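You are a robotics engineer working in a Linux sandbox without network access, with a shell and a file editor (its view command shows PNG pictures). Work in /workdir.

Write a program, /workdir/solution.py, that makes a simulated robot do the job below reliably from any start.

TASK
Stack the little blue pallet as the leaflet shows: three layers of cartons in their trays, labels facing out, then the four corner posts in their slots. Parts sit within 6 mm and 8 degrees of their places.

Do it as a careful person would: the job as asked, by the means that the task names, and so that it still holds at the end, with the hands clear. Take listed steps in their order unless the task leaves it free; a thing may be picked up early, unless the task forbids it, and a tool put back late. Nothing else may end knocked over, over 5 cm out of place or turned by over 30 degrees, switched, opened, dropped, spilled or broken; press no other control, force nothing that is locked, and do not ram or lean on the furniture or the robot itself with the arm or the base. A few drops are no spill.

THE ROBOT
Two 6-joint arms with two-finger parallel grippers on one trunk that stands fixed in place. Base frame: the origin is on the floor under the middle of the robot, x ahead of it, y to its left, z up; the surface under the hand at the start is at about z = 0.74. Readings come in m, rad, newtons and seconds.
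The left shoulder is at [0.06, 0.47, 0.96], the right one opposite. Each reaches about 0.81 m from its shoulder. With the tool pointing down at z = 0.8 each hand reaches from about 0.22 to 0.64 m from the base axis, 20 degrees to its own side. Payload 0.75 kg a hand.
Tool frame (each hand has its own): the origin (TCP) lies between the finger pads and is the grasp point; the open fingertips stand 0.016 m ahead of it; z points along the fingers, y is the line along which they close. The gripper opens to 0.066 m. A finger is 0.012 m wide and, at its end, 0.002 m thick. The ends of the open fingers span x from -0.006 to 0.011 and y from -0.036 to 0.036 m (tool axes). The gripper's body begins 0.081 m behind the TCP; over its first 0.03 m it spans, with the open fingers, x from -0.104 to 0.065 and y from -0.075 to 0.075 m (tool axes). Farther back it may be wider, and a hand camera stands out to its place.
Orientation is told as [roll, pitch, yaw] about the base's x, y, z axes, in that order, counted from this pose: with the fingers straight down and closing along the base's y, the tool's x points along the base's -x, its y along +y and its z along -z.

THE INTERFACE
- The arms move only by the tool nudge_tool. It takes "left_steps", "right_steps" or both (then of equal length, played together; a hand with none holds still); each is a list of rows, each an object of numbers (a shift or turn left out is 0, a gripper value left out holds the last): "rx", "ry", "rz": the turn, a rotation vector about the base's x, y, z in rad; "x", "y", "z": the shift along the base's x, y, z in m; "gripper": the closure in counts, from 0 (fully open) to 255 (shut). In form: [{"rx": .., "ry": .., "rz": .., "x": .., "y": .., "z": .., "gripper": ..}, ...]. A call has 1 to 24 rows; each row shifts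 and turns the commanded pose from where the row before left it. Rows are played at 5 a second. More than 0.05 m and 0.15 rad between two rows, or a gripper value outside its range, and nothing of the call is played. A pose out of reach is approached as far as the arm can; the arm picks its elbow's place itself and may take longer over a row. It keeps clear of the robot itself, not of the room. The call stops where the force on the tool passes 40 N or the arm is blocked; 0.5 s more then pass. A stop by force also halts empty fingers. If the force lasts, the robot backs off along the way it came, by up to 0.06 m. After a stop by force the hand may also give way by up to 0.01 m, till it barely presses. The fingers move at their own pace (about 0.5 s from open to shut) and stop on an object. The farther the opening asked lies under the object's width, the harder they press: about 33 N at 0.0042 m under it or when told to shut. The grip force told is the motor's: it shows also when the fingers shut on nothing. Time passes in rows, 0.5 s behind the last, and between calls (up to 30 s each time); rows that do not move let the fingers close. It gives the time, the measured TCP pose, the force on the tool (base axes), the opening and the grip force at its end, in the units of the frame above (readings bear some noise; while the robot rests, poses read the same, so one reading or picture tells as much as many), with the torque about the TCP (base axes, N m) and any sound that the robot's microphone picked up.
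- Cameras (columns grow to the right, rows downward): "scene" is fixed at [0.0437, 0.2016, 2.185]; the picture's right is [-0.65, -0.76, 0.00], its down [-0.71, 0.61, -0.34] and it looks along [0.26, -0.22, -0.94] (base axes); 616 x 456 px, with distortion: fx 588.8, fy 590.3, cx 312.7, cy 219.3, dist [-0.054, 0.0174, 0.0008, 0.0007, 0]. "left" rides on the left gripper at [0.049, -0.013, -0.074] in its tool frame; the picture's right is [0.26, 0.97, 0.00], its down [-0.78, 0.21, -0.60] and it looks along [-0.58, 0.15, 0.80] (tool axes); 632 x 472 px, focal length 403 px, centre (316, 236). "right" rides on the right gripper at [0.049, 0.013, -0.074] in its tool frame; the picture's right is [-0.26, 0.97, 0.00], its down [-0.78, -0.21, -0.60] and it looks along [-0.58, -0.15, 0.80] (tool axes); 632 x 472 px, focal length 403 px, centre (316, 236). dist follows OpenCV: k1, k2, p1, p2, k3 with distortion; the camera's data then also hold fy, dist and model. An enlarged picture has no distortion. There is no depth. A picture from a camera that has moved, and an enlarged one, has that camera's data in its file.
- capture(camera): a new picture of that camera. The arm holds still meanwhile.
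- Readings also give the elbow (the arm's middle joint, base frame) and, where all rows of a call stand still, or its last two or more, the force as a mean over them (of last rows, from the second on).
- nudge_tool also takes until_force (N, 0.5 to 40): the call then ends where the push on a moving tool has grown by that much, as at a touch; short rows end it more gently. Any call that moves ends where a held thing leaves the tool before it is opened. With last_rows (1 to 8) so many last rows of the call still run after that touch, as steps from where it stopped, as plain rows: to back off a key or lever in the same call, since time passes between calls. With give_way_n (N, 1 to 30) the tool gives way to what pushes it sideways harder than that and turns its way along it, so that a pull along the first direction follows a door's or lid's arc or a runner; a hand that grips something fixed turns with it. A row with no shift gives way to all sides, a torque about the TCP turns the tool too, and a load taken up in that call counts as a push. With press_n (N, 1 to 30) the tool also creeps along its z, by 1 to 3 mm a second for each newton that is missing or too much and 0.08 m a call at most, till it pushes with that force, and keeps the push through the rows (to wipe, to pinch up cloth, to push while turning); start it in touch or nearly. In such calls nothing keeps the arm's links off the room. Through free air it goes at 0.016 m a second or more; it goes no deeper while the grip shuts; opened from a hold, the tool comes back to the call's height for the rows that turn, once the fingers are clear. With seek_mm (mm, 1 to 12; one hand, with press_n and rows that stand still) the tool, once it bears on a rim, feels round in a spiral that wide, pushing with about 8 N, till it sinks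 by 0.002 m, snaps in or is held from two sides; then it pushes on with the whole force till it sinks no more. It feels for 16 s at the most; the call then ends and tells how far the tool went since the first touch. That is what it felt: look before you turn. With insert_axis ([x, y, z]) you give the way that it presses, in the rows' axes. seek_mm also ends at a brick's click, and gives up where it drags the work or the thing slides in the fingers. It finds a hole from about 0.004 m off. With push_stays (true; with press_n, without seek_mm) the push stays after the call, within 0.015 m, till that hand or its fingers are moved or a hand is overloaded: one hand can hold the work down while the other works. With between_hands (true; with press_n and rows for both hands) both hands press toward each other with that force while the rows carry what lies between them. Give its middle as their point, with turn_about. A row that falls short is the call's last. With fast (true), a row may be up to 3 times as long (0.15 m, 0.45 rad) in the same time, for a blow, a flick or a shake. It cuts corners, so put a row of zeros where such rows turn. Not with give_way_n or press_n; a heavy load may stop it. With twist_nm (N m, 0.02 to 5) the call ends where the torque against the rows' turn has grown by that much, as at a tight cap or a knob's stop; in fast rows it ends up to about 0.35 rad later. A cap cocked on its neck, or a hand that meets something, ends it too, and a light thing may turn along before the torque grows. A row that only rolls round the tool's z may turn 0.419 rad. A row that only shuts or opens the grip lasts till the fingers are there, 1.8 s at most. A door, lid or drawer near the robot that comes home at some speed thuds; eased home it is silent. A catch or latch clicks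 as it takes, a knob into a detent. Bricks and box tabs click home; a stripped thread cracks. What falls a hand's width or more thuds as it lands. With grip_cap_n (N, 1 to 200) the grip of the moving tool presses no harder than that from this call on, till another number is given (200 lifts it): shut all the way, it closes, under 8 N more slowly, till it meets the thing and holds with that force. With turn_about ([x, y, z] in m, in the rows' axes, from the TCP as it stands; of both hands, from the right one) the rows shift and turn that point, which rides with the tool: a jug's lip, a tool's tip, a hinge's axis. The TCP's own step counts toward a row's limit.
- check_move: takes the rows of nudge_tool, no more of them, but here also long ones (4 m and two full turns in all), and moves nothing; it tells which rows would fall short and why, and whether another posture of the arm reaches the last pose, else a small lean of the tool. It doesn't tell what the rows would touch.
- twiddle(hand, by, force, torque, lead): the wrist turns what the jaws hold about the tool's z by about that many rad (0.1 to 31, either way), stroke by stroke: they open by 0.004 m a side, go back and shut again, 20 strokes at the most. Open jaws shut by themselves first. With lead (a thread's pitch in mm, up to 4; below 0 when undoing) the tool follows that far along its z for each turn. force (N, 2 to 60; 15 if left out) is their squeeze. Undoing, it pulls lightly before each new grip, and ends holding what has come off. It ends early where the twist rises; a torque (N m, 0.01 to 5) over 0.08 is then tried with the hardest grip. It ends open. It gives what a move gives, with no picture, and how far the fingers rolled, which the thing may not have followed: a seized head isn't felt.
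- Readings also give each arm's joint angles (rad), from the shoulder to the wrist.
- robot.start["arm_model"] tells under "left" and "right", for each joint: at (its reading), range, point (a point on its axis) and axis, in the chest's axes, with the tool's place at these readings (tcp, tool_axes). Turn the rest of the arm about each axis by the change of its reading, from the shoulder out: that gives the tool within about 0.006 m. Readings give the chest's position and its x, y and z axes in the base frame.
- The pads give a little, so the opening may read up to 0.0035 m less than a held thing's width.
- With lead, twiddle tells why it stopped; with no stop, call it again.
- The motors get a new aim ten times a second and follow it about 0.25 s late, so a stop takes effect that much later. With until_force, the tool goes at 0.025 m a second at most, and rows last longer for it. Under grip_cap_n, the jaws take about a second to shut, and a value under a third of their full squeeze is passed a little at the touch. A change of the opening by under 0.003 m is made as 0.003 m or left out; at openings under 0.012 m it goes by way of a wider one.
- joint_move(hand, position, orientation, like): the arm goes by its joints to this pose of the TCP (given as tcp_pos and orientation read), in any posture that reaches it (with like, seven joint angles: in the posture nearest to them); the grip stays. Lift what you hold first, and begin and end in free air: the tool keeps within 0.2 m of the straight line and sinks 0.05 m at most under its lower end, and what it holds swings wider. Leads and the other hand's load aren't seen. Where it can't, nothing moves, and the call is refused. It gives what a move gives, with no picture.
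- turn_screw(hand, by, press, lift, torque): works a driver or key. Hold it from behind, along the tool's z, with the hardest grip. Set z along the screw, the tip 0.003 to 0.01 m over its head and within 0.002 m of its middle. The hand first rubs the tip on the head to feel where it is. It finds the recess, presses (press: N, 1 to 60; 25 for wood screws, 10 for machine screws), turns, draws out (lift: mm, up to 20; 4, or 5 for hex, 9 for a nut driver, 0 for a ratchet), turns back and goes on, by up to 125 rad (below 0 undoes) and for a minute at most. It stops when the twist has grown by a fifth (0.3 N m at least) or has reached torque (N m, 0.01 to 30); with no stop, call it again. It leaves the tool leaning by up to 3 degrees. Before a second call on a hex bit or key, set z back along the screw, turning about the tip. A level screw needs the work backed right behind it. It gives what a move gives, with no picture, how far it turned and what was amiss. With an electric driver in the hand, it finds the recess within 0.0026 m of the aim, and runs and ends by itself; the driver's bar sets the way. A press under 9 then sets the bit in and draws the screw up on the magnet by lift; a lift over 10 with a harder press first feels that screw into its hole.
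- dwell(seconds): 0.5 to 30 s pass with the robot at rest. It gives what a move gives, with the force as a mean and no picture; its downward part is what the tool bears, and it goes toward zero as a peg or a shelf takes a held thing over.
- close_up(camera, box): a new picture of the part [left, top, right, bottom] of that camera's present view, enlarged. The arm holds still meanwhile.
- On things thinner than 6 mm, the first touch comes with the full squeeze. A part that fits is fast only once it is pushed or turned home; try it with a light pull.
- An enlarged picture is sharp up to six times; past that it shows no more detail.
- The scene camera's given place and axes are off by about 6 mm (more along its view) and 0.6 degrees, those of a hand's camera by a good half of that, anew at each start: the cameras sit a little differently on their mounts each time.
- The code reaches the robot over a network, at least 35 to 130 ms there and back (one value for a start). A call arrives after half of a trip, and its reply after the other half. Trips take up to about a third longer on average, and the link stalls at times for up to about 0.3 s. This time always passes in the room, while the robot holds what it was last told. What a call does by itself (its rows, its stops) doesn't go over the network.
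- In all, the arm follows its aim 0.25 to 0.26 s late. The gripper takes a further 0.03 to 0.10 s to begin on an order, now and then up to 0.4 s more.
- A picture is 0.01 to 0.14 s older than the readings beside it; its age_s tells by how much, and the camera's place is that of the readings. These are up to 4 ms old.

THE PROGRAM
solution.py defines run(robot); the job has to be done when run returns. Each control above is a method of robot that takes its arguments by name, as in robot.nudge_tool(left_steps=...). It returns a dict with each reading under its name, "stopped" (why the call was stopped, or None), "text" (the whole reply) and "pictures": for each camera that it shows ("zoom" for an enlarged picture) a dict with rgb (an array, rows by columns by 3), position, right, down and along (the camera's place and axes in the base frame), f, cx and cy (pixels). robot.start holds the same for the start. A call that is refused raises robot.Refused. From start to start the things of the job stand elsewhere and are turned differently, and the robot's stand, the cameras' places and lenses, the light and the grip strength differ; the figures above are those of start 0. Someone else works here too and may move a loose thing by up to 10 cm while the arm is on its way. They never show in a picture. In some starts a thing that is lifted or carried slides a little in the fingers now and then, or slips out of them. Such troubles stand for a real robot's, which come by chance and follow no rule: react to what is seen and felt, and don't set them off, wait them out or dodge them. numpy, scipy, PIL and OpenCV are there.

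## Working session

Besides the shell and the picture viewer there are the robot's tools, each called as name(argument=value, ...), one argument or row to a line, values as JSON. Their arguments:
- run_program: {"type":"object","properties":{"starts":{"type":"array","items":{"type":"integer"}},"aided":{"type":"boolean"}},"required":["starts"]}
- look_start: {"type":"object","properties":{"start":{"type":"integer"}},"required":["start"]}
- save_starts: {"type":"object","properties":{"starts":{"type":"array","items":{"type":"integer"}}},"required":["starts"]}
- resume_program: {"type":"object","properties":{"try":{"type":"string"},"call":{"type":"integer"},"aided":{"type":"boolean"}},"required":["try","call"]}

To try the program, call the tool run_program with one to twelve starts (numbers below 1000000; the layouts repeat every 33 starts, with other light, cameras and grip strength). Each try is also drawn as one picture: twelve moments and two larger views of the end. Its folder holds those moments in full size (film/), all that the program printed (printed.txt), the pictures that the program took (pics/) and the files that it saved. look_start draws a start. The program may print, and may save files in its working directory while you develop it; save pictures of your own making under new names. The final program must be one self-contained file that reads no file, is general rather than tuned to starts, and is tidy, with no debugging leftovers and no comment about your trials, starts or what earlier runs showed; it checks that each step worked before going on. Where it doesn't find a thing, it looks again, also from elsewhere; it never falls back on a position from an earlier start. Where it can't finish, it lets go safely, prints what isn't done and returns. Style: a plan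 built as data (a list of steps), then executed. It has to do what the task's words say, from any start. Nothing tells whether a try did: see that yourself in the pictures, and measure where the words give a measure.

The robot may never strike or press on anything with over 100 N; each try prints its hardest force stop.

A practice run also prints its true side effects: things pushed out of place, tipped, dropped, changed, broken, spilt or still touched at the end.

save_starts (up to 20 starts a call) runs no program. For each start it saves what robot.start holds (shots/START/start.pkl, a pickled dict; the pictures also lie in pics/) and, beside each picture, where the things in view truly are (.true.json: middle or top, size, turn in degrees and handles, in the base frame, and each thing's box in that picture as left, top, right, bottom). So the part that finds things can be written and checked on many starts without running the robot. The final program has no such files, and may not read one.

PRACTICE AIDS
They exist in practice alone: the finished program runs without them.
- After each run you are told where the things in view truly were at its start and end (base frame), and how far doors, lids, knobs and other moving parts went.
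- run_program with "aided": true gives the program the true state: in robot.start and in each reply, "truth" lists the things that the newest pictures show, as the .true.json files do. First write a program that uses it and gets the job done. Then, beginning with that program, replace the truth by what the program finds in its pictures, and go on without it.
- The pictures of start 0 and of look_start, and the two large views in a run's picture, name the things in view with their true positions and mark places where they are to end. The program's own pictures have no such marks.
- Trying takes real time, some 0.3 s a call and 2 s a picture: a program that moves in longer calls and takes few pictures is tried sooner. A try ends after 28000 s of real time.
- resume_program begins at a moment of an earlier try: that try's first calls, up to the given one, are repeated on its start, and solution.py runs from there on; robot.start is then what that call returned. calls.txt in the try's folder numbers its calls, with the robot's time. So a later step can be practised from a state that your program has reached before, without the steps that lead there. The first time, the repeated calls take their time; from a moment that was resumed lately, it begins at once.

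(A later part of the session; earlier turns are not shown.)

```bash
cd /workdir && cat src/01_geometry.py src/02_shapes.py
```

```text
"""Stack the model pallet: three trays of four cartons each, then the four corner posts.

One running estimate holds the joint offsets of both arms, the mounts of the cameras and the pose
of every part. Each picture corrects it by matching the edges of known shapes, and every move is
planned and checked against it. The job itself is a list of steps, built in `make_plan`.
"""
import contextlib
import itertools
from collections import namedtuple

import cv2
import numpy as np
from scipy.linalg import eigh
from scipy.spatial.transform import Rotation

MM = 0.001
DEG = np.pi / 180
QUARTER = np.pi / 2
X, Y, Z = range(3)
TABLE = 0.74
MAT = ((0.26, 0.93), (-0.60, 0.60))


class Setback(Exception):
    """A step went wrong in a way that another attempt may put right."""


class GiveUp(Exception):
    """The job cannot be finished."""


# ---------------------------------------------------------------- frames (4 x 4, or stacks of them)

inverse = np.linalg.inv
norm = np.linalg.norm


def turn(axis, angle):
    angle = np.asarray(angle, float)
    frame = np.zeros(angle.shape + (4, 4)) + np.eye(4)
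    i, j = (axis + 1) % 3, (axis + 2) % 3
    frame[..., i, i] = frame[..., j, j] = np.cos(angle)
    frame[..., j, i] = np.sin(angle)
    frame[..., i, j] = -np.sin(angle)
    return frame


def shift(x=0.0, y=0.0, z=0.0):
    frame = np.zeros(np.broadcast(x, y, z).shape + (4, 4)) + np.eye(4)
    frame[..., 0, 3], frame[..., 1, 3], frame[..., 2, 3] = x, y, z
    return frame


def compose(rotation, position):
    frame = shift(*position)
    frame[:3, :3] = rotation
    return frame


def displace(twist):
    return compose(Rotation.from_rotvec(twist[3:]).as_matrix(), twist[:3])


def twist_of(frame):
    return np.r_[frame[:3, 3], Rotation.from_matrix(frame[:3, :3]).as_rotvec()]


def adjoint(frame):
    """Turns a twist in the frame's own axes into one about the origin of its parent."""
    rotation = frame[:3, :3]
    lever = np.cross(frame[:3, 3], rotation.T).T
    return np.block([[rotation, lever], [np.zeros((3, 3)), rotation]])


def carry(frame, points):
    return points @ np.swapaxes(frame[..., :3, :3], -1, -2) + frame[..., None, :3, 3]


def heading(frame):
    return np.arctan2(frame[1, 0] - frame[0, 1], frame[0, 0] + frame[1, 1])


def lean(frame):
    return np.arccos(np.clip(frame[2, 2], -1, 1))


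def upright(x, y, yaw, z=TABLE):
    return shift(x, y, z) @ turn(Z, yaw)


def raised(frame, height):
    return shift(z=height) @ frame


def flattened(frame):
    return upright(frame[0, 3], frame[1, 3], heading(frame))


def apart(a, b):
    """Distance between two frames, seen from above."""
    return norm(a[..., :2, 3] - b[..., :2, 3], axis=-1)


def wrap(angle, period=2 * np.pi):
    return (angle + period / 2) % period - period / 2


def grid(*axes):
    return np.array(list(itertools.product(*axes)), float)


def between(a, b, count):
    """Frames along the straight way from a to b, without a itself."""
    spin = twist_of(inverse(a) @ b)
    return np.array([a @ displace(spin * k / count) for k in range(1, count + 1)])


# ---------------------------------------------------------------- the arms

DOWN = np.diag([-1.0, 1.0, -1.0, 1.0])
HANDS = {"left": -1, "right": 1}
SHOULDERS = {"left": shift(0.06, 0.47, 0.96), "right": shift(0.06, -0.47, 0.96)}
JOINTS = ((Z, shift()), (Y, shift()), (Y, shift(0.05955, 0, 0.3)), (Z, shift(z=0.3)), (Y, shift()), (Z, shift()))
HAND_LENGTH = 0.1998
UPPER_ARM, ELBOW_BEND, FOREARM = np.hypot(0.05955, 0.3), np.arctan2(0.05955, 0.3), 0.3
JOINT_LOW = np.array([-1.9, -1.6, 0.3, -2.2, 0.2, -2.95])
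JOINT_HIGH = np.array([1.9, 1.18, 2.7, 2.2, 2.1, 2.95])
REACH, FULL_STRETCH = 0.594, 0.604
FINGERTIP = np.array([6.0, 0.0, 15.5]) * MM
WIDE_OPEN = 66 * MM


def link_frames(hand, joints, shoulder=None):
    """The frame after each joint, then that of the tool."""
    frames = [SHOULDERS[hand] if shoulder is None else shoulder]
    for i, (axis, link) in enumerate(JOINTS):
        frames.append(frames[-1] @ link @ turn(axis, joints[..., i] * (HANDS[hand] if axis == Z else 1)))
    return frames[1:] + [frames[-1] @ shift(z=HAND_LENGTH)]


def tool_pose(hand, joints):
    return link_frames(hand, joints)[-1]


def solve_joints(hand, tool):
    """Joint angles with the elbow up, and how far the wrist then is from the shoulder."""
    sign = HANDS[hand]
    wrist = tool[..., :3, 3] - HAND_LENGTH * tool[..., :3, 2] - SHOULDERS[hand][:3, 3]
    span = norm(wrist, axis=-1)
    bend = np.arccos(np.clip((span ** 2 - UPPER_ARM ** 2 - FOREARM ** 2) / (2 * UPPER_ARM * FOREARM), -1, 1))
    waist = np.arctan2(wrist[..., 1], wrist[..., 0])
    shoulder = (np.arctan2(norm(wrist[..., :2], axis=-1), wrist[..., 2]) - ELBOW_BEND
                - np.arctan2(FOREARM * np.sin(bend), UPPER_ARM + FOREARM * np.cos(bend)))
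    elbow = bend + ELBOW_BEND
    rest = turn(Y, -shoulder - elbow) @ turn(Z, -waist) @ tool
    joints = [sign * waist, shoulder, elbow, sign * np.arctan2(rest[..., 1, 2], rest[..., 0, 2]),
              np.arccos(np.clip(rest[..., 2, 2], -1, 1)), sign * np.arctan2(rest[..., 2, 1], -rest[..., 2, 0])]
    return np.stack(joints, -1), span


def fingers_at(point, yaw, tilt=0.0, skew=0.0):
    """The tool with its fingertips at a point: tilt is about the closing line, skew across it."""
    return shift(*point) @ turn(Z, yaw) @ turn(X, skew) @ turn(Y, -tilt) @ DOWN @ shift(*-FINGERTIP)


def camera_mount(hand):
    sign = HANDS[hand]
    axes = np.array([[-0.2561 * sign, 0.9666, 0], [-0.7757, -0.2055 * sign, -0.5967],
                     [-0.5768, -0.1528 * sign, 0.8025]]).T
    return compose(Rotation.from_matrix(axes).as_matrix(), (0.0486, 0.013 * sign, -0.0736))


def finger_points(opening):
    """Points on the edges of both fingers, as an array (finger, point, xyz) in the tool frame."""
    z = np.array([15.5, 9, 2, -5, -13, -22, -35, -44, -58, -75])
    stations = [-75, -55, -44, -35, 15.5]
    xs = np.interp(z, stations, [-28, -28, -25, -21, 1]), np.interp(z, stations, [27, 28, 29, 19, 11])
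    ys = np.interp(z, stations, [5, 5, 4.5, 4, 0]), np.interp(z, stations, [26, 26, 24, 22, 2])
    finger = np.vstack([np.c_[x, y, z] for x in xs for y in ys]) * MM + [0, opening / 2, 0]
    return np.array([finger, finger * [1, -1, 1]])


def hand_balls(hand):
    """Balls (xyz, radius) that cover the gripper's body and its cameras, in the tool frame."""
    rail = grid((-14, 14), np.linspace(-64, 64, 7), (-95,), (18,))
    housing = grid((-8,), (0,), (-125, -160, -200), (42,))
    block = grid((-70, -98), (-10, 10), (-105, -128), (21,))
    camera = [(52, 13 * HANDS[hand], -85, 18), (32, 8 * HANDS[hand], -100, 16)]
    return np.vstack([rail, housing, block, camera]) * MM


# ---------------------------------------------------------------- the parts (mm, origin under the middle)

PAINTS = {"mat": (125, 155, 130), "blue": (80, 125, 190), "hole": (25, 30, 35), "board": (225, 215, 200),
          "brown": (205, 155, 95), "yellow": (225, 190, 75), "tape": (245, 240, 235), "wood": (165, 115, 65)}
LOG_PAINTS = {name: np.log(np.array(rgb) + 12.0) for name, rgb in PAINTS.items()}
DECK, TRAY_FLOOR, CARTON_HEIGHT, POST_LENGTH, SLOT_FLOOR, RACK_FLOOR = 30.0, 3.0, 40.0, 170.0, 8.0, 6.0


class Shape:
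    """Painted boxes, the edges to look for, and probes: groups of points whose colour gives it away."""

    def __init__(self, symmetry, mount=shift()):
        self.symmetry, self.mount = symmetry, mount
        self.low, self.high, self.paint = np.zeros((0, 3)), np.zeros((0, 3)), np.zeros((0, 3))
        self.solid, self.edges, self.probes = np.zeros(0, bool), np.zeros((0, 2, 3)), []

    def box(self, corner, opposite, paint, edges="all", solid=True):
        low, high = np.minimum(corner, opposite) * MM, np.maximum(corner, opposite) * MM
        self.low, self.high = np.vstack([self.low, low]), np.vstack([self.high, high])
        self.paint, self.solid = np.vstack([self.paint, LOG_PAINTS[paint]]), np.append(self.solid, solid)
        for a, b in itertools.combinations(grid(*zip(low, high)), 2):
            if np.count_nonzero(a != b) == 1 and (edges == "all" or edges == "top" and a[Z] == high[Z]):
                self.edges = np.concatenate([self.edges, carry(self.mount, np.array([a, b]))[None]])

    def probe(self, colour, points, copies=1, present=True):
        for k in range(copies):
            frame = turn(Z, 2 * np.pi * k / copies) @ self.mount
            self.probes.append((colour, present, carry(frame, points * MM)))

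    def outline(self, spacing=0.02):
        """Points along the edges of the solid boxes."""
        points = []
        for low, high in zip(self.low[self.solid], self.high[self.solid]):
            axes = [np.linspace(a, b, int(np.ceil((b - a) / spacing)) + 1) for a, b in zip(low, high)]
            points += [p for p in grid(*axes) if np.count_nonzero((p == low) | (p == high)) >= 2]
        return carry(self.mount, np.array(points))

    def corners(self):
        return carry(self.mount, grid(*zip(self.low.min(0), self.high.max(0))))


def pallet_shape():
    shape = Shape(4)
    shape.box((-84, -84, 0), (84, 84, DECK), "blue", "top")
    holes = [((x - 3, 10), (x + 3, 44)) for x in (12, 26, 40)]
    holes += [((53.4, 72.4), (76.6, 76.6)), ((72.4, 53.4), (76.6, 76.6))]
    for (a, b), mirror in itertools.product(holes, grid((-1, 1), (-1, 1))):
        shape.box((*a * mirror, DECK - 1), (*b * mirror, DECK + 0.02), "hole", "top", solid=False)
    shape.probe("blue", grid(np.linspace(-76, 76, 7), (80,), (DECK,)), copies=4)
    shape.probe("blue", grid(np.linspace(-76, 76, 7), (99,), (DECK / 2,)), copies=4, present=False)
    return shape


def tray_shape():
    shape = Shape(4)
    shape.box((-70.5, -70.5, 0), (70.5, 70.5, TRAY_FLOOR), "board", None)
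    for side in (-1, 1):
        shape.box((-70.5, 68 * side, 0), (70.5, 70.5 * side, 14), "board")
        shape.box((68 * side, -70.5, 0), (70.5 * side, 70.5, 14), "board")
    lowest_inside = (shape.edges[:, :, Z].max(1) == 0) & (np.abs(shape.edges[:, :, :2]).max(1).min(1) < 70 * MM)
    shape.edges = shape.edges[~lowest_inside]
    shape.probe("white", grid((10, 40, 64), (25, 64), (8,)), copies=4)
    shape.probe("white", grid(np.linspace(-64, 64, 7), (81,), (7,)), copies=4, present=False)
    return shape


def carton_shape(colour):
    shape = Shape(2)
    shape.box((-41.9, -21.55, 0), (41.9, 21.55, CARTON_HEIGHT - 0.1), colour)
    shape.box((-42.3, -7.5, 28), (42.3, 7.5, CARTON_HEIGHT), "tape", solid=False)
    shape.probe("white", grid((8, 18, 28, 38), (-3, 3), (CARTON_HEIGHT,)), copies=2)
    for side in (-15, 15):
        shape.probe(colour, grid((8, 18, 28, 38), (side,), (CARTON_HEIGHT,)), copies=2)
    return shape


def post_shape():
    """The origin is at the foot's rounded outer corner; the legs run along -x and -y."""
    shape = Shape(1)
    shape.box((-22, -3, 0), (-1.5, 0, POST_LENGTH), "wood")
    shape.box((-3, -22, 0), (0, -1.5, POST_LENGTH), "wood")
    return shape


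def rack_shape():
    shape = Shape(4)
    shape.box((-50, -50, 0), (50, 50, 27.5), "wood")
    shape.probe("brown", grid((0, 22, 45), (10, 45), (27.5,)), copies=4)
    shape.probe("card", np.vstack([grid((31,), (40,), (70, 110, 160)), grid((40,), (31,), (70, 110, 160))]), 4)
    ring = grid(np.linspace(-45, 45, 4), (-62, 62), (14,))
    shape.probe("brown", np.vstack([ring, ring[:, [1, 0, 2]]]), present=False)
    return shape


def leaflet_shape():
    """The origin is under the middle of the lower edge; the sheet leans back along +x."""
    shape = Shape(1, turn(Y, 30 * DEG))
    shape.box((0, -210, 2), (3, 210, 299), "board")
    shape.edges = shape.edges[shape.edges[:, :, Z].min(1) < 0.1]
    for side in (-1, 1):
        for present, margin in ((True, -7), (False, 12)):
            shape.probe("white", grid((0,), side * np.linspace(20, 200, 6), (2 - margin,)), present=present)
            shape.probe("white", grid((0,), (side * (210 + margin),), np.linspace(15, 120, 5)), present=present)
    return shape


def tower_shape():
    """The room that the finished stack takes up."""
    shape = Shape(4)
    shape.box((-77, -77, 0), (77, 77, SLOT_FLOOR + POST_LENGTH), "wood")
    return shape


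TOWER = tower_shape()
SHAPES = {"pallet": pallet_shape(), "tray": tray_shape(), "brown": carton_shape("brown"),
          "yellow": carton_shape("yellow"), "post": post_shape(), "rack": rack_shape(), "leaflet": leaflet_shape()}
OUTLINES = {kind: shape.outline() for kind, shape in SHAPES.items()}
CARTONS = ("brown", "yellow")
INVENTORY = {"pallet": 1, "leaflet": 1, "rack": 1, "tray": 3, "yellow": 4, "brown": 8}


def cast(origin, rays, scene):
    """Depth and expected log colour of what the rays meet in a scene of (shape, pose) pairs."""
    depth = np.where(rays[:, Z] < -1e-6, (TABLE - 1e-4 - origin[Z]) / np.minimum(rays[:, Z], -1e-6), 9.0)
    colour = np.tile(LOG_PAINTS["mat"], (len(rays), 1))
    for shape, pose in scene:
        pose = pose @ shape.mount
        start, along = (origin - pose[:3, 3]) @ pose[:3, :3], rays @ pose[:3, :3] + 1e-12
        bounds = (shape.low.min(0) - start) / along, (shape.high.max(0) - start) / along
        near = np.nonzero(np.minimum(*bounds).max(1) < np.maximum(*bounds).min(1))[0]
        if len(near) == 0:
            continue
        slabs = (shape.low - start) / along[near, None], (shape.high - start) / along[near, None]
        entries = np.minimum(*slabs)
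        entry = entries.max(2)
        entry[(entry >= np.maximum(*slabs).min(2)) | (entry <= 0)] = np.inf
        box, rows = entry.argmin(1), np.arange(len(near))
        axis = entries[rows, box].argmax(1)
        facing_up = np.clip(-np.sign(along[near, axis]) * pose[Z, axis], 0, 1)
        hit = entry[rows, box] < depth[near]
        depth[near[hit]] = entry[rows, box][hit]
        colour[near[hit]] = (shape.paint[box] + 0.45 * (facing_up[:, None] - 1))[hit]
    return depth, colour


class Obstacles:
    """The solid boxes of a scene, for measuring clearances."""

    def __init__(self, scene, table=True):
        frames, halves = ([shift(0.5, 0, TABLE - 0.5)], [(2.0, 2.0, 0.5)]) if table else ([], [])
        for shape, pose in scene:
            for low, high in zip(shape.low[shape.solid], shape.high[shape.solid]):
                frames.append(pose @ shape.mount @ shift(*(low + high) / 2))
                halves.append((high - low) / 2)
        self.frames, self.halves = np.reshape(frames, (-1, 4, 4)), np.reshape(halves, (-1, 3))

    def clearance(self, points, radii=0.0, limit=0.05):
        """Least distance from each set of balls (..., ball, xyz) to any box, up to a limit."""
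        least = np.full(points.shape[:-1], limit)
        radii = np.broadcast_to(radii, least.shape)
        for frame, half in zip(self.frames, self.halves):
            extent = np.abs(frame[:3, :3]) @ half + limit
            near = (np.abs(points - frame[:3, 3]) - extent).max(-1) < radii
            if near.any():
                beyond = np.abs((points[near] - frame[:3, 3]) @ frame[:3, :3]) - half
                distance = norm(np.maximum(beyond, 0), axis=-1) + np.minimum(beyond.max(-1), 0)
                least[near] = np.minimum(least[near], distance - radii[near])
        return least.min(-1)
```

```bash
cd /workdir && cat src/03_belief.py src/04_vision.py
```

```text
# ---------------------------------------------------------------- the estimate

def doubt(across, up, tip, yaw):
    """Standard deviations of a pose, from mm and degrees."""
    return np.array([across * MM, across * MM, up * MM, tip * DEG, tip * DEG, yaw * DEG])


class Belief:
    """An iterated Kalman filter over poses, six numbers to a node."""

    def __init__(self):
        self.nodes, self.covariance = [], np.zeros((0, 0))

    def add(self, node):
        self.nodes.append(node)
        self.covariance = np.pad(self.covariance, (0, 6))
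        return slice(len(self.covariance) - 6, len(self.covariance))

    def sensitivity(self, camera, body):
        """How the body seems to move, in its own axes, with each number of the estimate."""
        return adjoint(inverse(body.pose())) @ (body.jacobian() - camera.jacobian())

    def spread(self, camera, body):
        sensitivity = self.sensitivity(camera, body)
        return sensitivity @ self.covariance @ sensitivity.T

    def update(self, camera, body, seen, information, pull):
        """Takes in a body's pose in the camera frame, with the weight and pull of the edges there."""
        total = np.zeros(len(self.covariance))
        for _ in range(3):
            sensitivity = self.sensitivity(camera, body)
            miss = twist_of(inverse(body.pose()) @ camera.pose() @ seen) + sensitivity @ total
            shared = self.covariance @ sensitivity.T
            gain = shared @ inverse(np.eye(6) + information @ sensitivity @ shared)
            step = gain @ (information @ miss + pull) - total
            total += step
            for node in self.nodes:
                node.correct(step[node.slot])
        self.covariance -= gain @ information @ shared.T
        self.covariance = (self.covariance + self.covariance.T) / 2


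class Node:
    """An uncertain pose, given in the frame of its parent (None: the base frame)."""

    def __init__(self, belief, parent, local, deviation):
        self.belief, self.slot = belief, belief.add(self)
        self.attach(parent, local, deviation)

    def attach(self, parent, local, deviation):
        self.parent, self.local = parent, local
        self.belief.covariance[self.slot, :] = self.belief.covariance[:, self.slot] = 0
        self.loosen(deviation)

    def loosen(self, deviation, pivot=shift()):
        root = adjoint(pivot) * deviation
        self.belief.covariance[self.slot, self.slot] += root @ root.T

    def pose(self):
        return self.local if self.parent is None else self.parent.pose() @ self.local

    def own_twists(self):
        return adjoint(self.pose())

    def jacobian(self):
        jacobian = np.zeros((6, len(self.belief.covariance))) if self.parent is None else self.parent.jacobian()
        jacobian[:, self.slot] = self.own_twists()
        return jacobian

    def correct(self, step):
        if step.any():
            self.local = self.local @ displace(step)


class Body(Node):
    """A part. For a carton, `label` is the evidence that its label is on the +y side rather than -y."""

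    def __init__(self, belief, kind, parent, local, deviation):
        super().__init__(belief, parent, local, deviation)
        self.kind, self.label = kind, 0.0
        self.lost, self.searched, self.misses = False, False, 0

    @property
    def shape(self):
        return SHAPES[self.kind]

    def in_hand(self):
        return self.parent is not None and not isinstance(self.parent, Body)

    def centre(self):
        return carry(self.pose(), self.shape.corners()).mean(0)

    def column(self):
        """The body, the one that it rests on, and so on downward."""
        return [self] + (self.parent.column() if isinstance(self.parent, Body) else [])

    def seat(self):
        """The pose in the frame of the lowest body of its column."""
        return inverse(self.column()[-1].pose()) @ self.pose()

    def nearest_twin(self, pose):
        """Of the poses that look like this one, that which is turned least from the body's own."""
        period = 2 * np.pi / self.shape.symmetry
        twist = heading(inverse(self.pose()) @ pose)
        return pose @ turn(Z, wrap(twist, period) - twist)


# ---------------------------------------------------------------- pictures

OPPONENT = np.array([[1 / 3, 1 / 3, 1 / 3], [2.0, -2.0, 0.0], [1.2, 1.2, -2.4]])
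CHROMA = np.array([[1.0, -1.0, 0.0], [0.5, 0.5, -1.0], [1 / 3, 1 / 3, 1 / 3]])
Samples = namedtuple("Samples", "points tangents contrast strength weight length")
Match = namedtuple("Match", "pose information pull share support length surprise")


def camera_pose(picture):
    axes = np.array([picture["right"], picture["down"], picture["along"]]).T
    return compose(Rotation.from_matrix(axes).as_matrix(), picture["position"])


class View:
    """One undistorted picture, taken by a camera that is a node of the estimate."""

    def __init__(self, picture, camera):
        self.camera, self.rgb = camera, np.asarray(picture["rgb"])
        self.focal, self.middle = picture["f"], np.array([picture["cx"], picture["cy"]]) - 0.5
        self.size = np.array(self.rgb.shape[1::-1])
        self.light = cv2.GaussianBlur((self.rgb.astype(np.float32) + 12) ** 2, (0, 0), 0.6)
        self.hidden = np.zeros(self.rgb.shape[:2], np.uint8)
        self.random = np.random.default_rng(0)
        self.tints = self.colours = None

    def project(self, points):
        local = carry(inverse(self.camera.pose()), points)
        return self.middle + self.focal * local[..., :2] / np.maximum(local[..., 2:], 1e-3), local[..., 2]

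    def rays(self, pixels):
        return np.c_[(pixels - self.middle) / self.focal, np.ones(len(pixels))] @ self.camera.pose()[:3, :3].T

    def lookup(self, image, pixels):
        index = np.clip(np.rint(pixels), 0, self.size - 1).astype(int)
        return image[index[..., 1], index[..., 0]]

    def shows(self, pixels):
        inside = ((pixels > 3) & (pixels < self.size - 4)).all(-1)
        return inside & (self.lookup(self.hidden, pixels) == 0)

    def frames(self, body):
        pixels, depth = self.project(carry(body.pose(), OUTLINES[body.kind]))
        return np.mean(self.shows(pixels) & (depth > 0)) > 0.1

    def in_sight(self, points, scene):
        pixels, depth = self.project(points)
        met = cast(self.camera.pose()[:3, 3], self.rays(pixels), scene)[0]
        return self.shows(pixels) & (met > depth - 3 * MM)

    def hide_hull(self, points, margin):
        pixels, depth = self.project(points)
        hull = cv2.convexHull(np.clip(pixels[depth > 0.004], -9000, 9000).astype(np.int32))
        cv2.fillConvexPoly(self.hidden, hull, 1)
        cv2.polylines(self.hidden, [hull], True, 1, 2 * margin)

    def hide_balls(self, points, radii):
        for pixel, depth, radius in zip(*self.project(points), radii):
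            if depth > 0.05 and np.abs(pixel).max() < 5000:
                cv2.circle(self.hidden, (int(pixel[0]), int(pixel[1])), int(self.focal * radius / depth), 1, -1)

    # Edges

    def edge_samples(self, shape, pose, others):
        """Points on those edges of a shape that should show, with the contrast expected across them."""
        ends = self.project(carry(pose, shape.edges.reshape(-1, 3)))[0].reshape(-1, 2, 2)
        lengths = np.minimum(norm(ends[:, 1] - ends[:, 0], axis=1), 600)
        counts = (lengths / max(6.0, lengths.sum() / 600)).astype(int)
        if counts.sum() < 8:
            return None
        edge = np.repeat(np.arange(len(counts)), counts)
        part = (np.arange(len(edge)) - (np.cumsum(counts) - counts)[edge] + 0.5) / counts[edge]
        span = shape.edges[edge, 1] - shape.edges[edge, 0]
        points, tangents = shape.edges[edge, 0] + part[:, None] * span, span / norm(span, axis=1, keepdims=True)
        pixels, normals, _, depth = self.linearise(points, tangents, pose)
        rays = self.rays(np.vstack([pixels + 0.3 * normals, pixels - 0.3 * normals]))
        met, colour = cast(self.camera.pose()[:3, 3], rays, others + [(shape, pose)])
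        contrast = np.subtract(*np.split(colour @ OPPONENT.T, 2))
        strength = norm(contrast, axis=1)
        keep = (self.shows(pixels) & (depth > 0.02) & (strength > 0.15)
                & (np.abs(np.minimum(*np.split(met, 2)) - depth) < MM + 0.006 * depth))
        if keep.sum() < 8:
            return None
        bias = 0.3 ** 2 + (0.25 * MM * self.focal / depth[keep]) ** 2
        weight = 1 / (0.4 ** 2 + bias * np.bincount(edge[keep])[edge[keep]] / 2)
        return Samples(points[keep], tangents[keep], contrast[keep] / strength[keep, None], strength[keep],
                       weight, (norm(span, axis=1) / counts[edge])[keep])

    def linearise(self, points, tangents, pose):
        """Pixels and normals of edge points, and their travel along the normal for a twist of the body."""
        relative = inverse(self.camera.pose()) @ pose
        local, along = carry(relative, points), tangents @ relative[:3, :3].T
        depth = np.maximum(local[:, 2:], 1e-3)
        slope = local[:, :2] / depth
        direction = along[:, :2] - slope * along[:, 2:]
        normals = direction[:, ::-1] * [1, -1] / (norm(direction, axis=1, keepdims=True) + 1e-9)
        push = (np.c_[normals, -(normals * slope).sum(1)] * self.focal / depth) @ relative[:3, :3]
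        return self.middle + self.focal * slope, normals, np.c_[push, np.cross(points, push)], local[:, 2]

    def gradients(self, samples, pixels, normals, reach, step):
        """The expected kind of contrast at offsets from -reach to reach across each edge point."""
        offsets = np.arange(-reach - 1, reach + 1.01, step)
        line = pixels[:, None] + offsets[None, :, None] * normals[:, None]
        light = 0
        for aside in (-1.5, 0, 1.5):
            at = (line + aside * normals[:, None, ::-1] * [-1, 1]).astype(np.float32)
            light = light + cv2.remap(self.light, at, None, cv2.INTER_LINEAR, borderMode=cv2.BORDER_REPLICATE)
        light = light / light.mean(1, keepdims=True) if step < 1 else np.log(light)
        gap = round(2 / step)
        return np.einsum("ntc,nc->nt", light[:, gap:] - light[:, :-gap], samples.contrast @ OPPONENT) / 2

    def search(self, samples, pose, spread, reach):
        """The twist within a spread that lays most edge points on edges, by the cross-entropy method."""
        pixels, normals, travel, _ = self.linearise(samples.points, samples.tangents, pose)
        slope = self.gradients(samples, pixels, normals, reach, 1)
        score = np.clip(slope / (np.abs(slope) + 0.15 * samples.strength[:, None] + 0.03), 0, 1).astype(np.float32)
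        slack = 1 + 2 * (reach // 25)
        score = cv2.GaussianBlur(cv2.dilate(score, np.ones((1, slack))), (0, 1), 0.6 + reach / 30)
        score *= (np.sqrt(samples.weight) / np.sqrt(samples.weight).sum())[:, None]
        best, root, prior, rows = np.zeros(6), np.linalg.cholesky(spread) * 1.2, inverse(spread), np.arange(len(score))
        for _ in range(5):
            twists = best + np.vstack([np.zeros(6), self.random.standard_normal((60 * reach + 200, 6)) @ root.T])
            columns = np.clip(np.rint(twists @ travel.T).astype(int) + reach, 0, 2 * reach)
            merit = 80 * score[rows, columns].sum(1) - 0.5 * (twists @ prior * twists).sum(1)
            elite = twists[np.argsort(-merit)[:25]]
            best, root = elite[0], np.linalg.cholesky(0.7 * np.cov(elite.T) + 1e-4 * spread)
        return best

    def match(self, shape, expected, spread, others, guess=None, max_reach=60):
        """Fits a shape near its expected pose or, within the same spread, near a rough guess."""
        pose, scope = expected, spread
        if guess is not None:
            sight = carry(inverse(guess), self.camera.pose()[None, :3, 3])[0]
            weight = np.diag([1, 1, 1, 0, 0, (5 * MM / (6 * DEG)) ** 2]) / (5 * MM) ** 2
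            weight[:3, :3] -= np.outer(sight, sight) / (norm(sight) * 5 * MM) ** 2
            scope = inverse(inverse(spread) + weight)
            away = twist_of(inverse(guess) @ expected)
            pose = guess @ displace(away - scope @ weight @ away)
        for _ in range(3):
            samples = self.edge_samples(shape, pose, others)
            if samples is None:
                return None
            travel = self.linearise(samples.points, samples.tangents, pose)[2]
            reach = int(3 * np.sqrt(np.percentile((travel @ scope * travel).sum(1), 90)))
            if reach > 1.5 * max_reach:
                return None
            if reach <= 3:
                break
            pose = pose @ displace(self.search(samples, pose, scope, min(reach, max_reach)))
            scope = inverse(inverse(scope) + travel.T @ travel / len(travel) / (reach / 14) ** 2)
        return self.refine(shape, pose, expected, inverse(spread), samples, others)

    def refine(self, shape, pose, expected, prior, samples, others):
        for reach in (4, 3, 2.5):
            if reach == 3:
                samples = self.edge_samples(shape, pose, others) or samples
            pixels, normals, travel, depth = self.linearise(samples.points, samples.tangents, pose)
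            slope = self.gradients(samples, pixels, normals, reach, 0.5)
            peak, rows = np.clip(slope.argmax(1), 1, slope.shape[1] - 2), np.arange(len(slope))
            before, top, after = (slope[rows, peak + k] for k in (-1, 0, 1))
            fraction = np.clip(0.5 * (before - after) / np.minimum(before - 2 * top + after, -1e-6), -1, 1)
            offset = (peak + fraction) / 2 - reach
            found = (top > 0.04 + 0.05 * samples.strength) & (np.abs(offset) < reach - 0.5)
            slack = np.hypot(0.6, 0.25 * MM * self.focal / depth)
            away, step = twist_of(inverse(expected) @ pose), np.zeros(6)
            for _ in range(5):
                weighted = travel.T * (found * samples.weight / (1 + ((offset - travel @ step) / slack) ** 2))
                step = np.linalg.solve(weighted @ travel + prior, weighted @ offset - prior @ away)
            pose = pose @ displace(step)
        rest = offset - travel @ step
        agree = found & (np.abs(rest) < 2 * slack)
        floor = np.diag(doubt(1, 1, 1, 1) ** -2)
        held, possible = ((travel.T * samples.weight * chosen) @ travel + floor for chosen in (agree, 1))
        share = (np.sqrt(samples.weight) * agree).sum() / np.sqrt(samples.weight).sum()
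        return Match(pose, weighted @ travel, weighted @ rest, share, eigh(held, possible, eigvals_only=True)[0],
                     samples.length.sum(), (away + step) @ prior @ (away + step))

    # Colours

    def mat_tint(self):
        """The commonest colour where the mat should be, as red-green, yellow-blue and brightness."""
        pixels = self.project(grid(np.arange(0.28, 0.7, 0.006), np.arange(-0.55, 0.55, 0.006), (TABLE,)))[0]
        light = self.lookup(self.light, pixels[self.shows(pixels)])
        tints = np.log(light[light.max(1) > 60 ** 2]) / 2 @ CHROMA.T
        tints = tints[np.abs(tints[:, 1] - np.median(tints[:, 1])) < 0.15]
        return np.median(tints[tints[:, 0] < np.percentile(tints[:, 0], 10) + 0.08], axis=0)

    def classify(self, mat):
        self.tints = np.log(self.light) / 2 @ CHROMA.T - mat
        red, yellow, bright = np.moveaxis(self.tints, -1, 0)
        glare = self.rgb.min(2) > 225
        card = (yellow > 0.23) & (red > 0.15) & ~glare
        lemon = yellow - red / 2 > 0.41
        self.colours = {"white": glare | (red > 0.1) & (np.abs(yellow - 0.02) < 0.2) & (bright > -0.45),
                        "card": card, "brown": card & ~lemon, "yellow": card & lemon,
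                        "blue": (yellow < -0.28) & (red < 0.1),
                        "mat": (np.abs(red) < 0.07) & (np.abs(yellow) < 0.15) & ~glare}

    def vacancy(self, shape, pose, others):
        """The share of a shape's image that shows the bare mat instead."""
        corners = np.clip(self.project(carry(pose, shape.corners()))[0], 0, self.size)
        pixels = grid(*np.linspace(corners.min(0), corners.max(0), 18).T)
        eye, rays = self.camera.pose()[:3, 3], self.rays(pixels)
        own = self.shows(pixels) & (cast(eye, rays, [(shape, pose)])[0] < cast(eye, rays, others)[0])
        return np.count_nonzero(self.lookup(self.colours["mat"], pixels[own])) / (own.sum() + 20)

    def probe_scores(self, probes, poses):
        shares, seen = [], 0
        for colour, present, points in probes:
            pixels = self.project(carry(poses, points))[0]
            shown = self.shows(pixels)
            hits = shown & (self.lookup(self.colours[colour], pixels) == present)
            shares.append((hits.sum(1) + 0.3) / (shown.sum(1) + 0.5))
            seen = seen + shown.mean(1) / len(probes)
        return np.where(seen > 0.6, 0.7 * np.mean(shares, 0) + 0.3 * np.min(shares, 0), 0)

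    def detect(self, kind, area=MAT, least=0.68):
        """Rough poses of everything on the table that has the colours of this kind, best first."""
        shape = SHAPES[kind]
        pitch = 4 * MM if kind in CARTONS else 6 * MM
        places = grid(*(np.arange(low, high, pitch) for low, high in area), (TABLE,))
        colour, _, points = shape.probes[0]
        hub = np.array([0, 0, points[:, Z].mean()])
        crowd = cv2.blur(self.colours[colour].astype(np.float32), (9, 9))
        ring = hub + carry(turn(Z, np.arange(4) * QUARTER), (points.mean(0) - hub)[None])[:, 0] * (kind == "pallet")
        pixels = self.project(places[:, None] + ring)[0]
        places = places[(self.shows(pixels) & (self.lookup(crowd, pixels) > 0.2)).sum(1) >= 2]
        yaws = np.arange(-21, 22, 3) if kind == "leaflet" else np.arange(0, 360 / shape.symmetry, 7.5)
        found = []
        for yaw in yaws * DEG:
            poses = upright(places[:, X], places[:, Y], yaw)
            poses = poses[self.probe_scores(shape.probes[:1] + shape.probes[-1:], poses) > 0.3]
            found += [pair for pair in zip(self.probe_scores(shape.probes, poses), poses) if pair[0] > least]
        chosen = []
        for _, pose in sorted(found, key=lambda pair: -pair[0]):
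            if all(apart(pose, other) > 0.04 for other in chosen):
                chosen.append(pose)
        return chosen

    def label_evidence(self, pose, scene):
        """Positive if the label shows on the +y side of a carton or is missing from its -y side."""
        eye = carry(inverse(pose), self.camera.pose()[None, :3, 3])[0] - [0, 0, 20 * MM]
        side = np.sign(eye[Y])
        facing = (abs(eye[Y]) - 22 * MM) / norm(eye)
        height = facing * 24 * MM * self.focal / norm(eye)
        if facing < 0.2 or height < 5:
            return 0.0
        yellows = []
        for along in (np.linspace(-15, 15, 7), (-35, -31, -27, 27, 31, 35)):
            points = carry(pose, grid(along, (22 * side,), (13, 18, 23, 28)) * MM)
            points = points[self.in_sight(points, scene)]
            if len(points) < 9:
                return 0.0
            yellows.append(np.median(self.lookup(self.tints[..., 1], self.project(points)[0])))
        middle, flank = yellows
        if flank < 0.25 or 0.55 < middle / flank < 0.8:
            return 0.0
        return side * min(height / 10, 2.0) * (1 if middle / flank < 0.8 else -1)
```

```bash
cd /workdir && cat src/05_arm.py
```

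```text
# ---------------------------------------------------------------- moving a soft arm

SAG = np.array([[0, -0.2, -0.5, 0, -0.1, 0], [0, -0.11, 0, 0, 0, 0]]) * DEG
FRICTION = np.array([[0.13, 0.35, 0.42, 0.13, 0.12, 0.14], [0, 0.06, 0, 0, 0, 0]]) * DEG
ROW_SHIFT, ROW_TURN, CALL_ROWS = 0.049, 0.148, 24
BRISK, CAREFUL, GENTLE = 0.044, 0.018, 0.007
PARKED = np.array([-0.68, -0.27, 1.81, 0, 1.61, 0])
DRAWN_IN = np.array([0.7, -1.0, 2.4, 0, 1.4, 0])
RISES = np.array([[0, -1, 0, 0, 0.8, 0], [0, -1, 0, 0, 0, 0], [0, -1, 0.8, 0, 0.2, 0]])


class Arm(Node):
    """An arm: its node holds the offsets between the joints' readings and their true angles.

    Its parent is the true place of the shoulder; the camera's mount and what it holds are its children.
    """

    def __init__(self, belief, robot, hand):
        self.robot, self.hand, self.offsets = robot, hand, np.zeros(6)
        shoulder = Node(belief, None, SHOULDERS[hand], doubt(5, 3, 0.35, 0.2))
        super().__init__(belief, shoulder, None, np.full(6, 2.2 * DEG))
        self.mount = Node(belief, self, camera_mount(hand), doubt(4, 4, 0.4, 0.4))
        self.camera = Node(belief, self.mount, shift(), doubt(0.15, 0.15, 0.03, 0.03))
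        self.read(robot.start)
        self.aim, self.adrift = tool_pose(hand, self.reading), True
        self.extra_lag = np.zeros((2, 6))
        self.held, self.mat_tint = None, None

    def joints(self):
        return self.reading + self.offsets

    def frames(self, joints):
        return link_frames(self.hand, joints, self.parent.local)

    def pose(self):
        return self.frames(self.joints())[-1]

    def own_twists(self):
        return np.array([adjoint(frame)[:, 3 + axis] * (HANDS[self.hand] if axis == Z else 1)
                         for frame, (axis, _) in zip(self.frames(self.joints()), JOINTS)]).T

    def correct(self, step):
        self.offsets = self.offsets + step

    def solve(self, tools, reach=REACH):
        """True joint angles for tool poses, and which of the poses can be reached."""
        joints, span = solve_joints(self.hand, SHOULDERS[self.hand] @ inverse(self.parent.local) @ tools)
        return joints, (span < reach) & ((joints > JOINT_LOW) & (joints < JOINT_HIGH)).all(-1)

    def reach(self, tool):
        joints, reached = self.solve(tool, FULL_STRETCH)
        if not reached:
            raise Setback(f"a pose is out of the {self.hand} arm's reach")
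        return joints

    def balls(self, joints, opening, load=None):
        """Centres and radii of balls that cover the arm and a load, given as points in the tool frame."""
        frames = self.frames(joints)
        points = np.vstack([*finger_points(opening)] + ([] if load is None else [load]))
        hand = np.vstack([np.c_[points, np.zeros(len(points))], hand_balls(self.hand)])
        link = grid((0,), (0,), np.linspace(0, 0.3, 7))
        centres = [carry(frames[-1], hand[:, :3]), carry(frames[1], link), carry(frames[2], link)]
        return np.concatenate(centres, -2), np.r_[hand[:, 3], np.full(2 * len(link), 0.042)]

    def load(self):
        return None if self.held is None else carry(self.held.local, OUTLINES[self.held.kind])

    def read(self, reply):
        rotation = Rotation.from_euler("xyz", reply[self.hand + "_orientation"]).as_matrix()
        self.reading = solve_joints(self.hand, compose(rotation, reply[self.hand + "_tcp_pos"]) @ DOWN)[0]
        self.opening = reply[self.hand + "_finger_gap"]

    def lag(self, reading, direction):
        """How far the motors' aim must lead the joints, for directions of travel from -1 to 1."""
        frames, shoulder = link_frames(self.hand, reading), SHOULDERS[self.hand]
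        torque = 8 * apart(frames[2], shoulder) + 12 * apart(frames[3], shoulder)
        terms = np.stack([np.ones_like(torque), torque], -1)
        learned = (self.extra_lag[0] * (1 - direction) + self.extra_lag[1] * (1 + direction)) / 2
        return terms @ SAG + terms @ FRICTION * direction + learned

    def play(self, aims, opening=None):
        rows = []
        for aim in aims:
            move = aim[:3, 3] - self.aim[:3, 3]
            spin = Rotation.from_matrix(aim[:3, :3] @ self.aim[:3, :3].T).as_rotvec()
            parts = int(max(norm(move) / ROW_SHIFT, norm(spin) / ROW_TURN)) + 1
            values = np.round(np.r_[move, spin] / parts, 9).tolist()
            rows += [dict(zip(("x", "y", "z", "rx", "ry", "rz"), values)) for _ in range(parts)]
            self.aim = aim
        if opening is not None:
            rows = rows or [{}]
            rows[0]["gripper"] = 255 if opening == 0 else float(np.clip((66.2 - opening / MM) / 0.26, 0, 255))
        calls = -(-len(rows) // CALL_ROWS)
        for part in np.array_split(np.array(rows), calls):
            reply = self.robot.nudge_tool(**{self.hand + "_steps": list(part)})
            self.read(reply)
            if reply["stopped"]:
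                self.aim, self.adrift = tool_pose(self.hand, self.reading), True
                raise Setback(f"the {self.hand} arm was stopped: {reply['stopped']}")

    def grip(self, opening):
        self.play([], opening)

    def follow(self, waypoints, pace=BRISK, opening=None, free=True):
        """Goes through true joint angles, leading each joint by its lag, and relaxes at the end."""
        if self.adrift:
            self.anchor()
        corners = np.vstack([self.reading, np.reshape(waypoints, (-1, 6)) - self.offsets])
        fine = np.vstack([np.linspace(a, b, 8, endpoint=False) for a, b in zip(corners, corners[1:])] + [corners[-1]])
        tools = tool_pose(self.hand, fine)
        turns = Rotation.from_matrix(tools[1:, :3, :3] @ tools[:-1, :3, :3].transpose(0, 2, 1)).magnitude()
        effort = np.maximum(norm(np.diff(tools[:, :3, 3], axis=0), axis=1), turns * ROW_SHIFT / ROW_TURN) / pace
        progress = np.r_[0, np.cumsum(effort + 1e-9)]
        speeds = [0.6] + [1] * int(np.ceil(progress[-1] - 1.3)) + [0.5, 0.2] if progress[-1] > 0.5 else [1]
        marks = np.cumsum(speeds) / np.sum(speeds) * progress[-1]
        path = np.array([np.interp(marks, progress, joint) for joint in fine.T]).T
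        directions = [np.zeros(6)]
        for move in np.diff(np.vstack([self.reading, path]), axis=0):
            directions.append(np.clip(directions[-1] + move / (0.08 * DEG), -1, 1))
        last = directions[-1]
        path, directions = np.vstack([path, path[-1], path[-1]]), np.array(directions[1:] + [last, 0 * last])
        self.play(tool_pose(self.hand, path + self.lag(path, directions)), opening)
        if free and not self.adrift:
            short = np.clip(path[-1] - self.reading, -0.7 * DEG, 0.7 * DEG)
            self.extra_lag = np.clip(self.extra_lag + 0.3 * short * [last < -0.99, last > 0.99], -2 * DEG, 2 * DEG)

    def anchor(self):
        """Makes the commanded pose known again, without moving the arm."""
        reading = self.reading + self.lag(self.reading, 0)
        self.aim = tool_pose(self.hand, reading)
        angles = Rotation.from_matrix((self.aim @ DOWN)[:3, :3]).as_euler("xyz")
        try:
            self.read(self.robot.joint_move(hand=self.hand, position=self.aim[:3, 3].tolist(),
                                            orientation=angles.tolist(), like=np.insert(reading, 2, 0).tolist()))
            self.adrift = False
        except self.robot.Refused:
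            self.aim = tool_pose(self.hand, self.reading)

    def glide(self, tools, pace=CAREFUL, opening=None, free=True):
        """Goes in straight lines through tool poses."""
        corners = [self.pose(), *np.reshape(tools, (-1, 4, 4))]
        for tool in corners[1:]:
            self.reach(tool)
        line = np.concatenate([between(a, b, 3) for a, b in zip(corners, corners[1:])])
        self.follow(self.solve(line)[0], pace, opening, free)

    def rise(self, height):
        """Goes straight up or, at full stretch, up about the shoulder."""
        joints, reached = self.solve(shift(z=height) @ self.pose(), FULL_STRETCH)
        self.follow(joints if reached else self.joints() + RISES[0] * height / 0.5, CAREFUL)

    def miss(self, tool, points):
        return norm(carry(self.pose(), points) - carry(tool, points), axis=1).max()

    def settle(self, tool, tolerance, points=FINGERTIP[None], tries=4):
        """Corrects the pose until points of the tool frame are within a tolerance of their places."""
        for _ in range(tries):
            if self.miss(tool, points) < tolerance:
                break
            self.glide(tool)
        return self.miss(tool, points)

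    def photograph(self, box=None):
        if box is None:
            picture = self.robot.capture(camera=self.hand)["pictures"][self.hand]
        else:
            picture = self.robot.close_up(camera=self.hand, box=box)["pictures"]["zoom"]
        rotation = (camera_pose(picture) @ inverse(camera_mount(self.hand)))[:3, :3]
        self.reading = solve_joints(self.hand, compose(rotation, tool_pose(self.hand, self.reading)[:3, 3]))[0]
        self.loosen(np.full(6, 0.02 * DEG))
        self.camera.attach(self.mount, shift(), doubt(0.15, 0.15, 0.03, 0.03))
        view = View(picture, self.camera)
        for finger in finger_points(self.opening):
            view.hide_hull(carry(self.pose(), finger), 10)
        self.mat_tint = view.mat_tint() if self.mat_tint is None else self.mat_tint
        view.classify(self.mat_tint)
        return view
```

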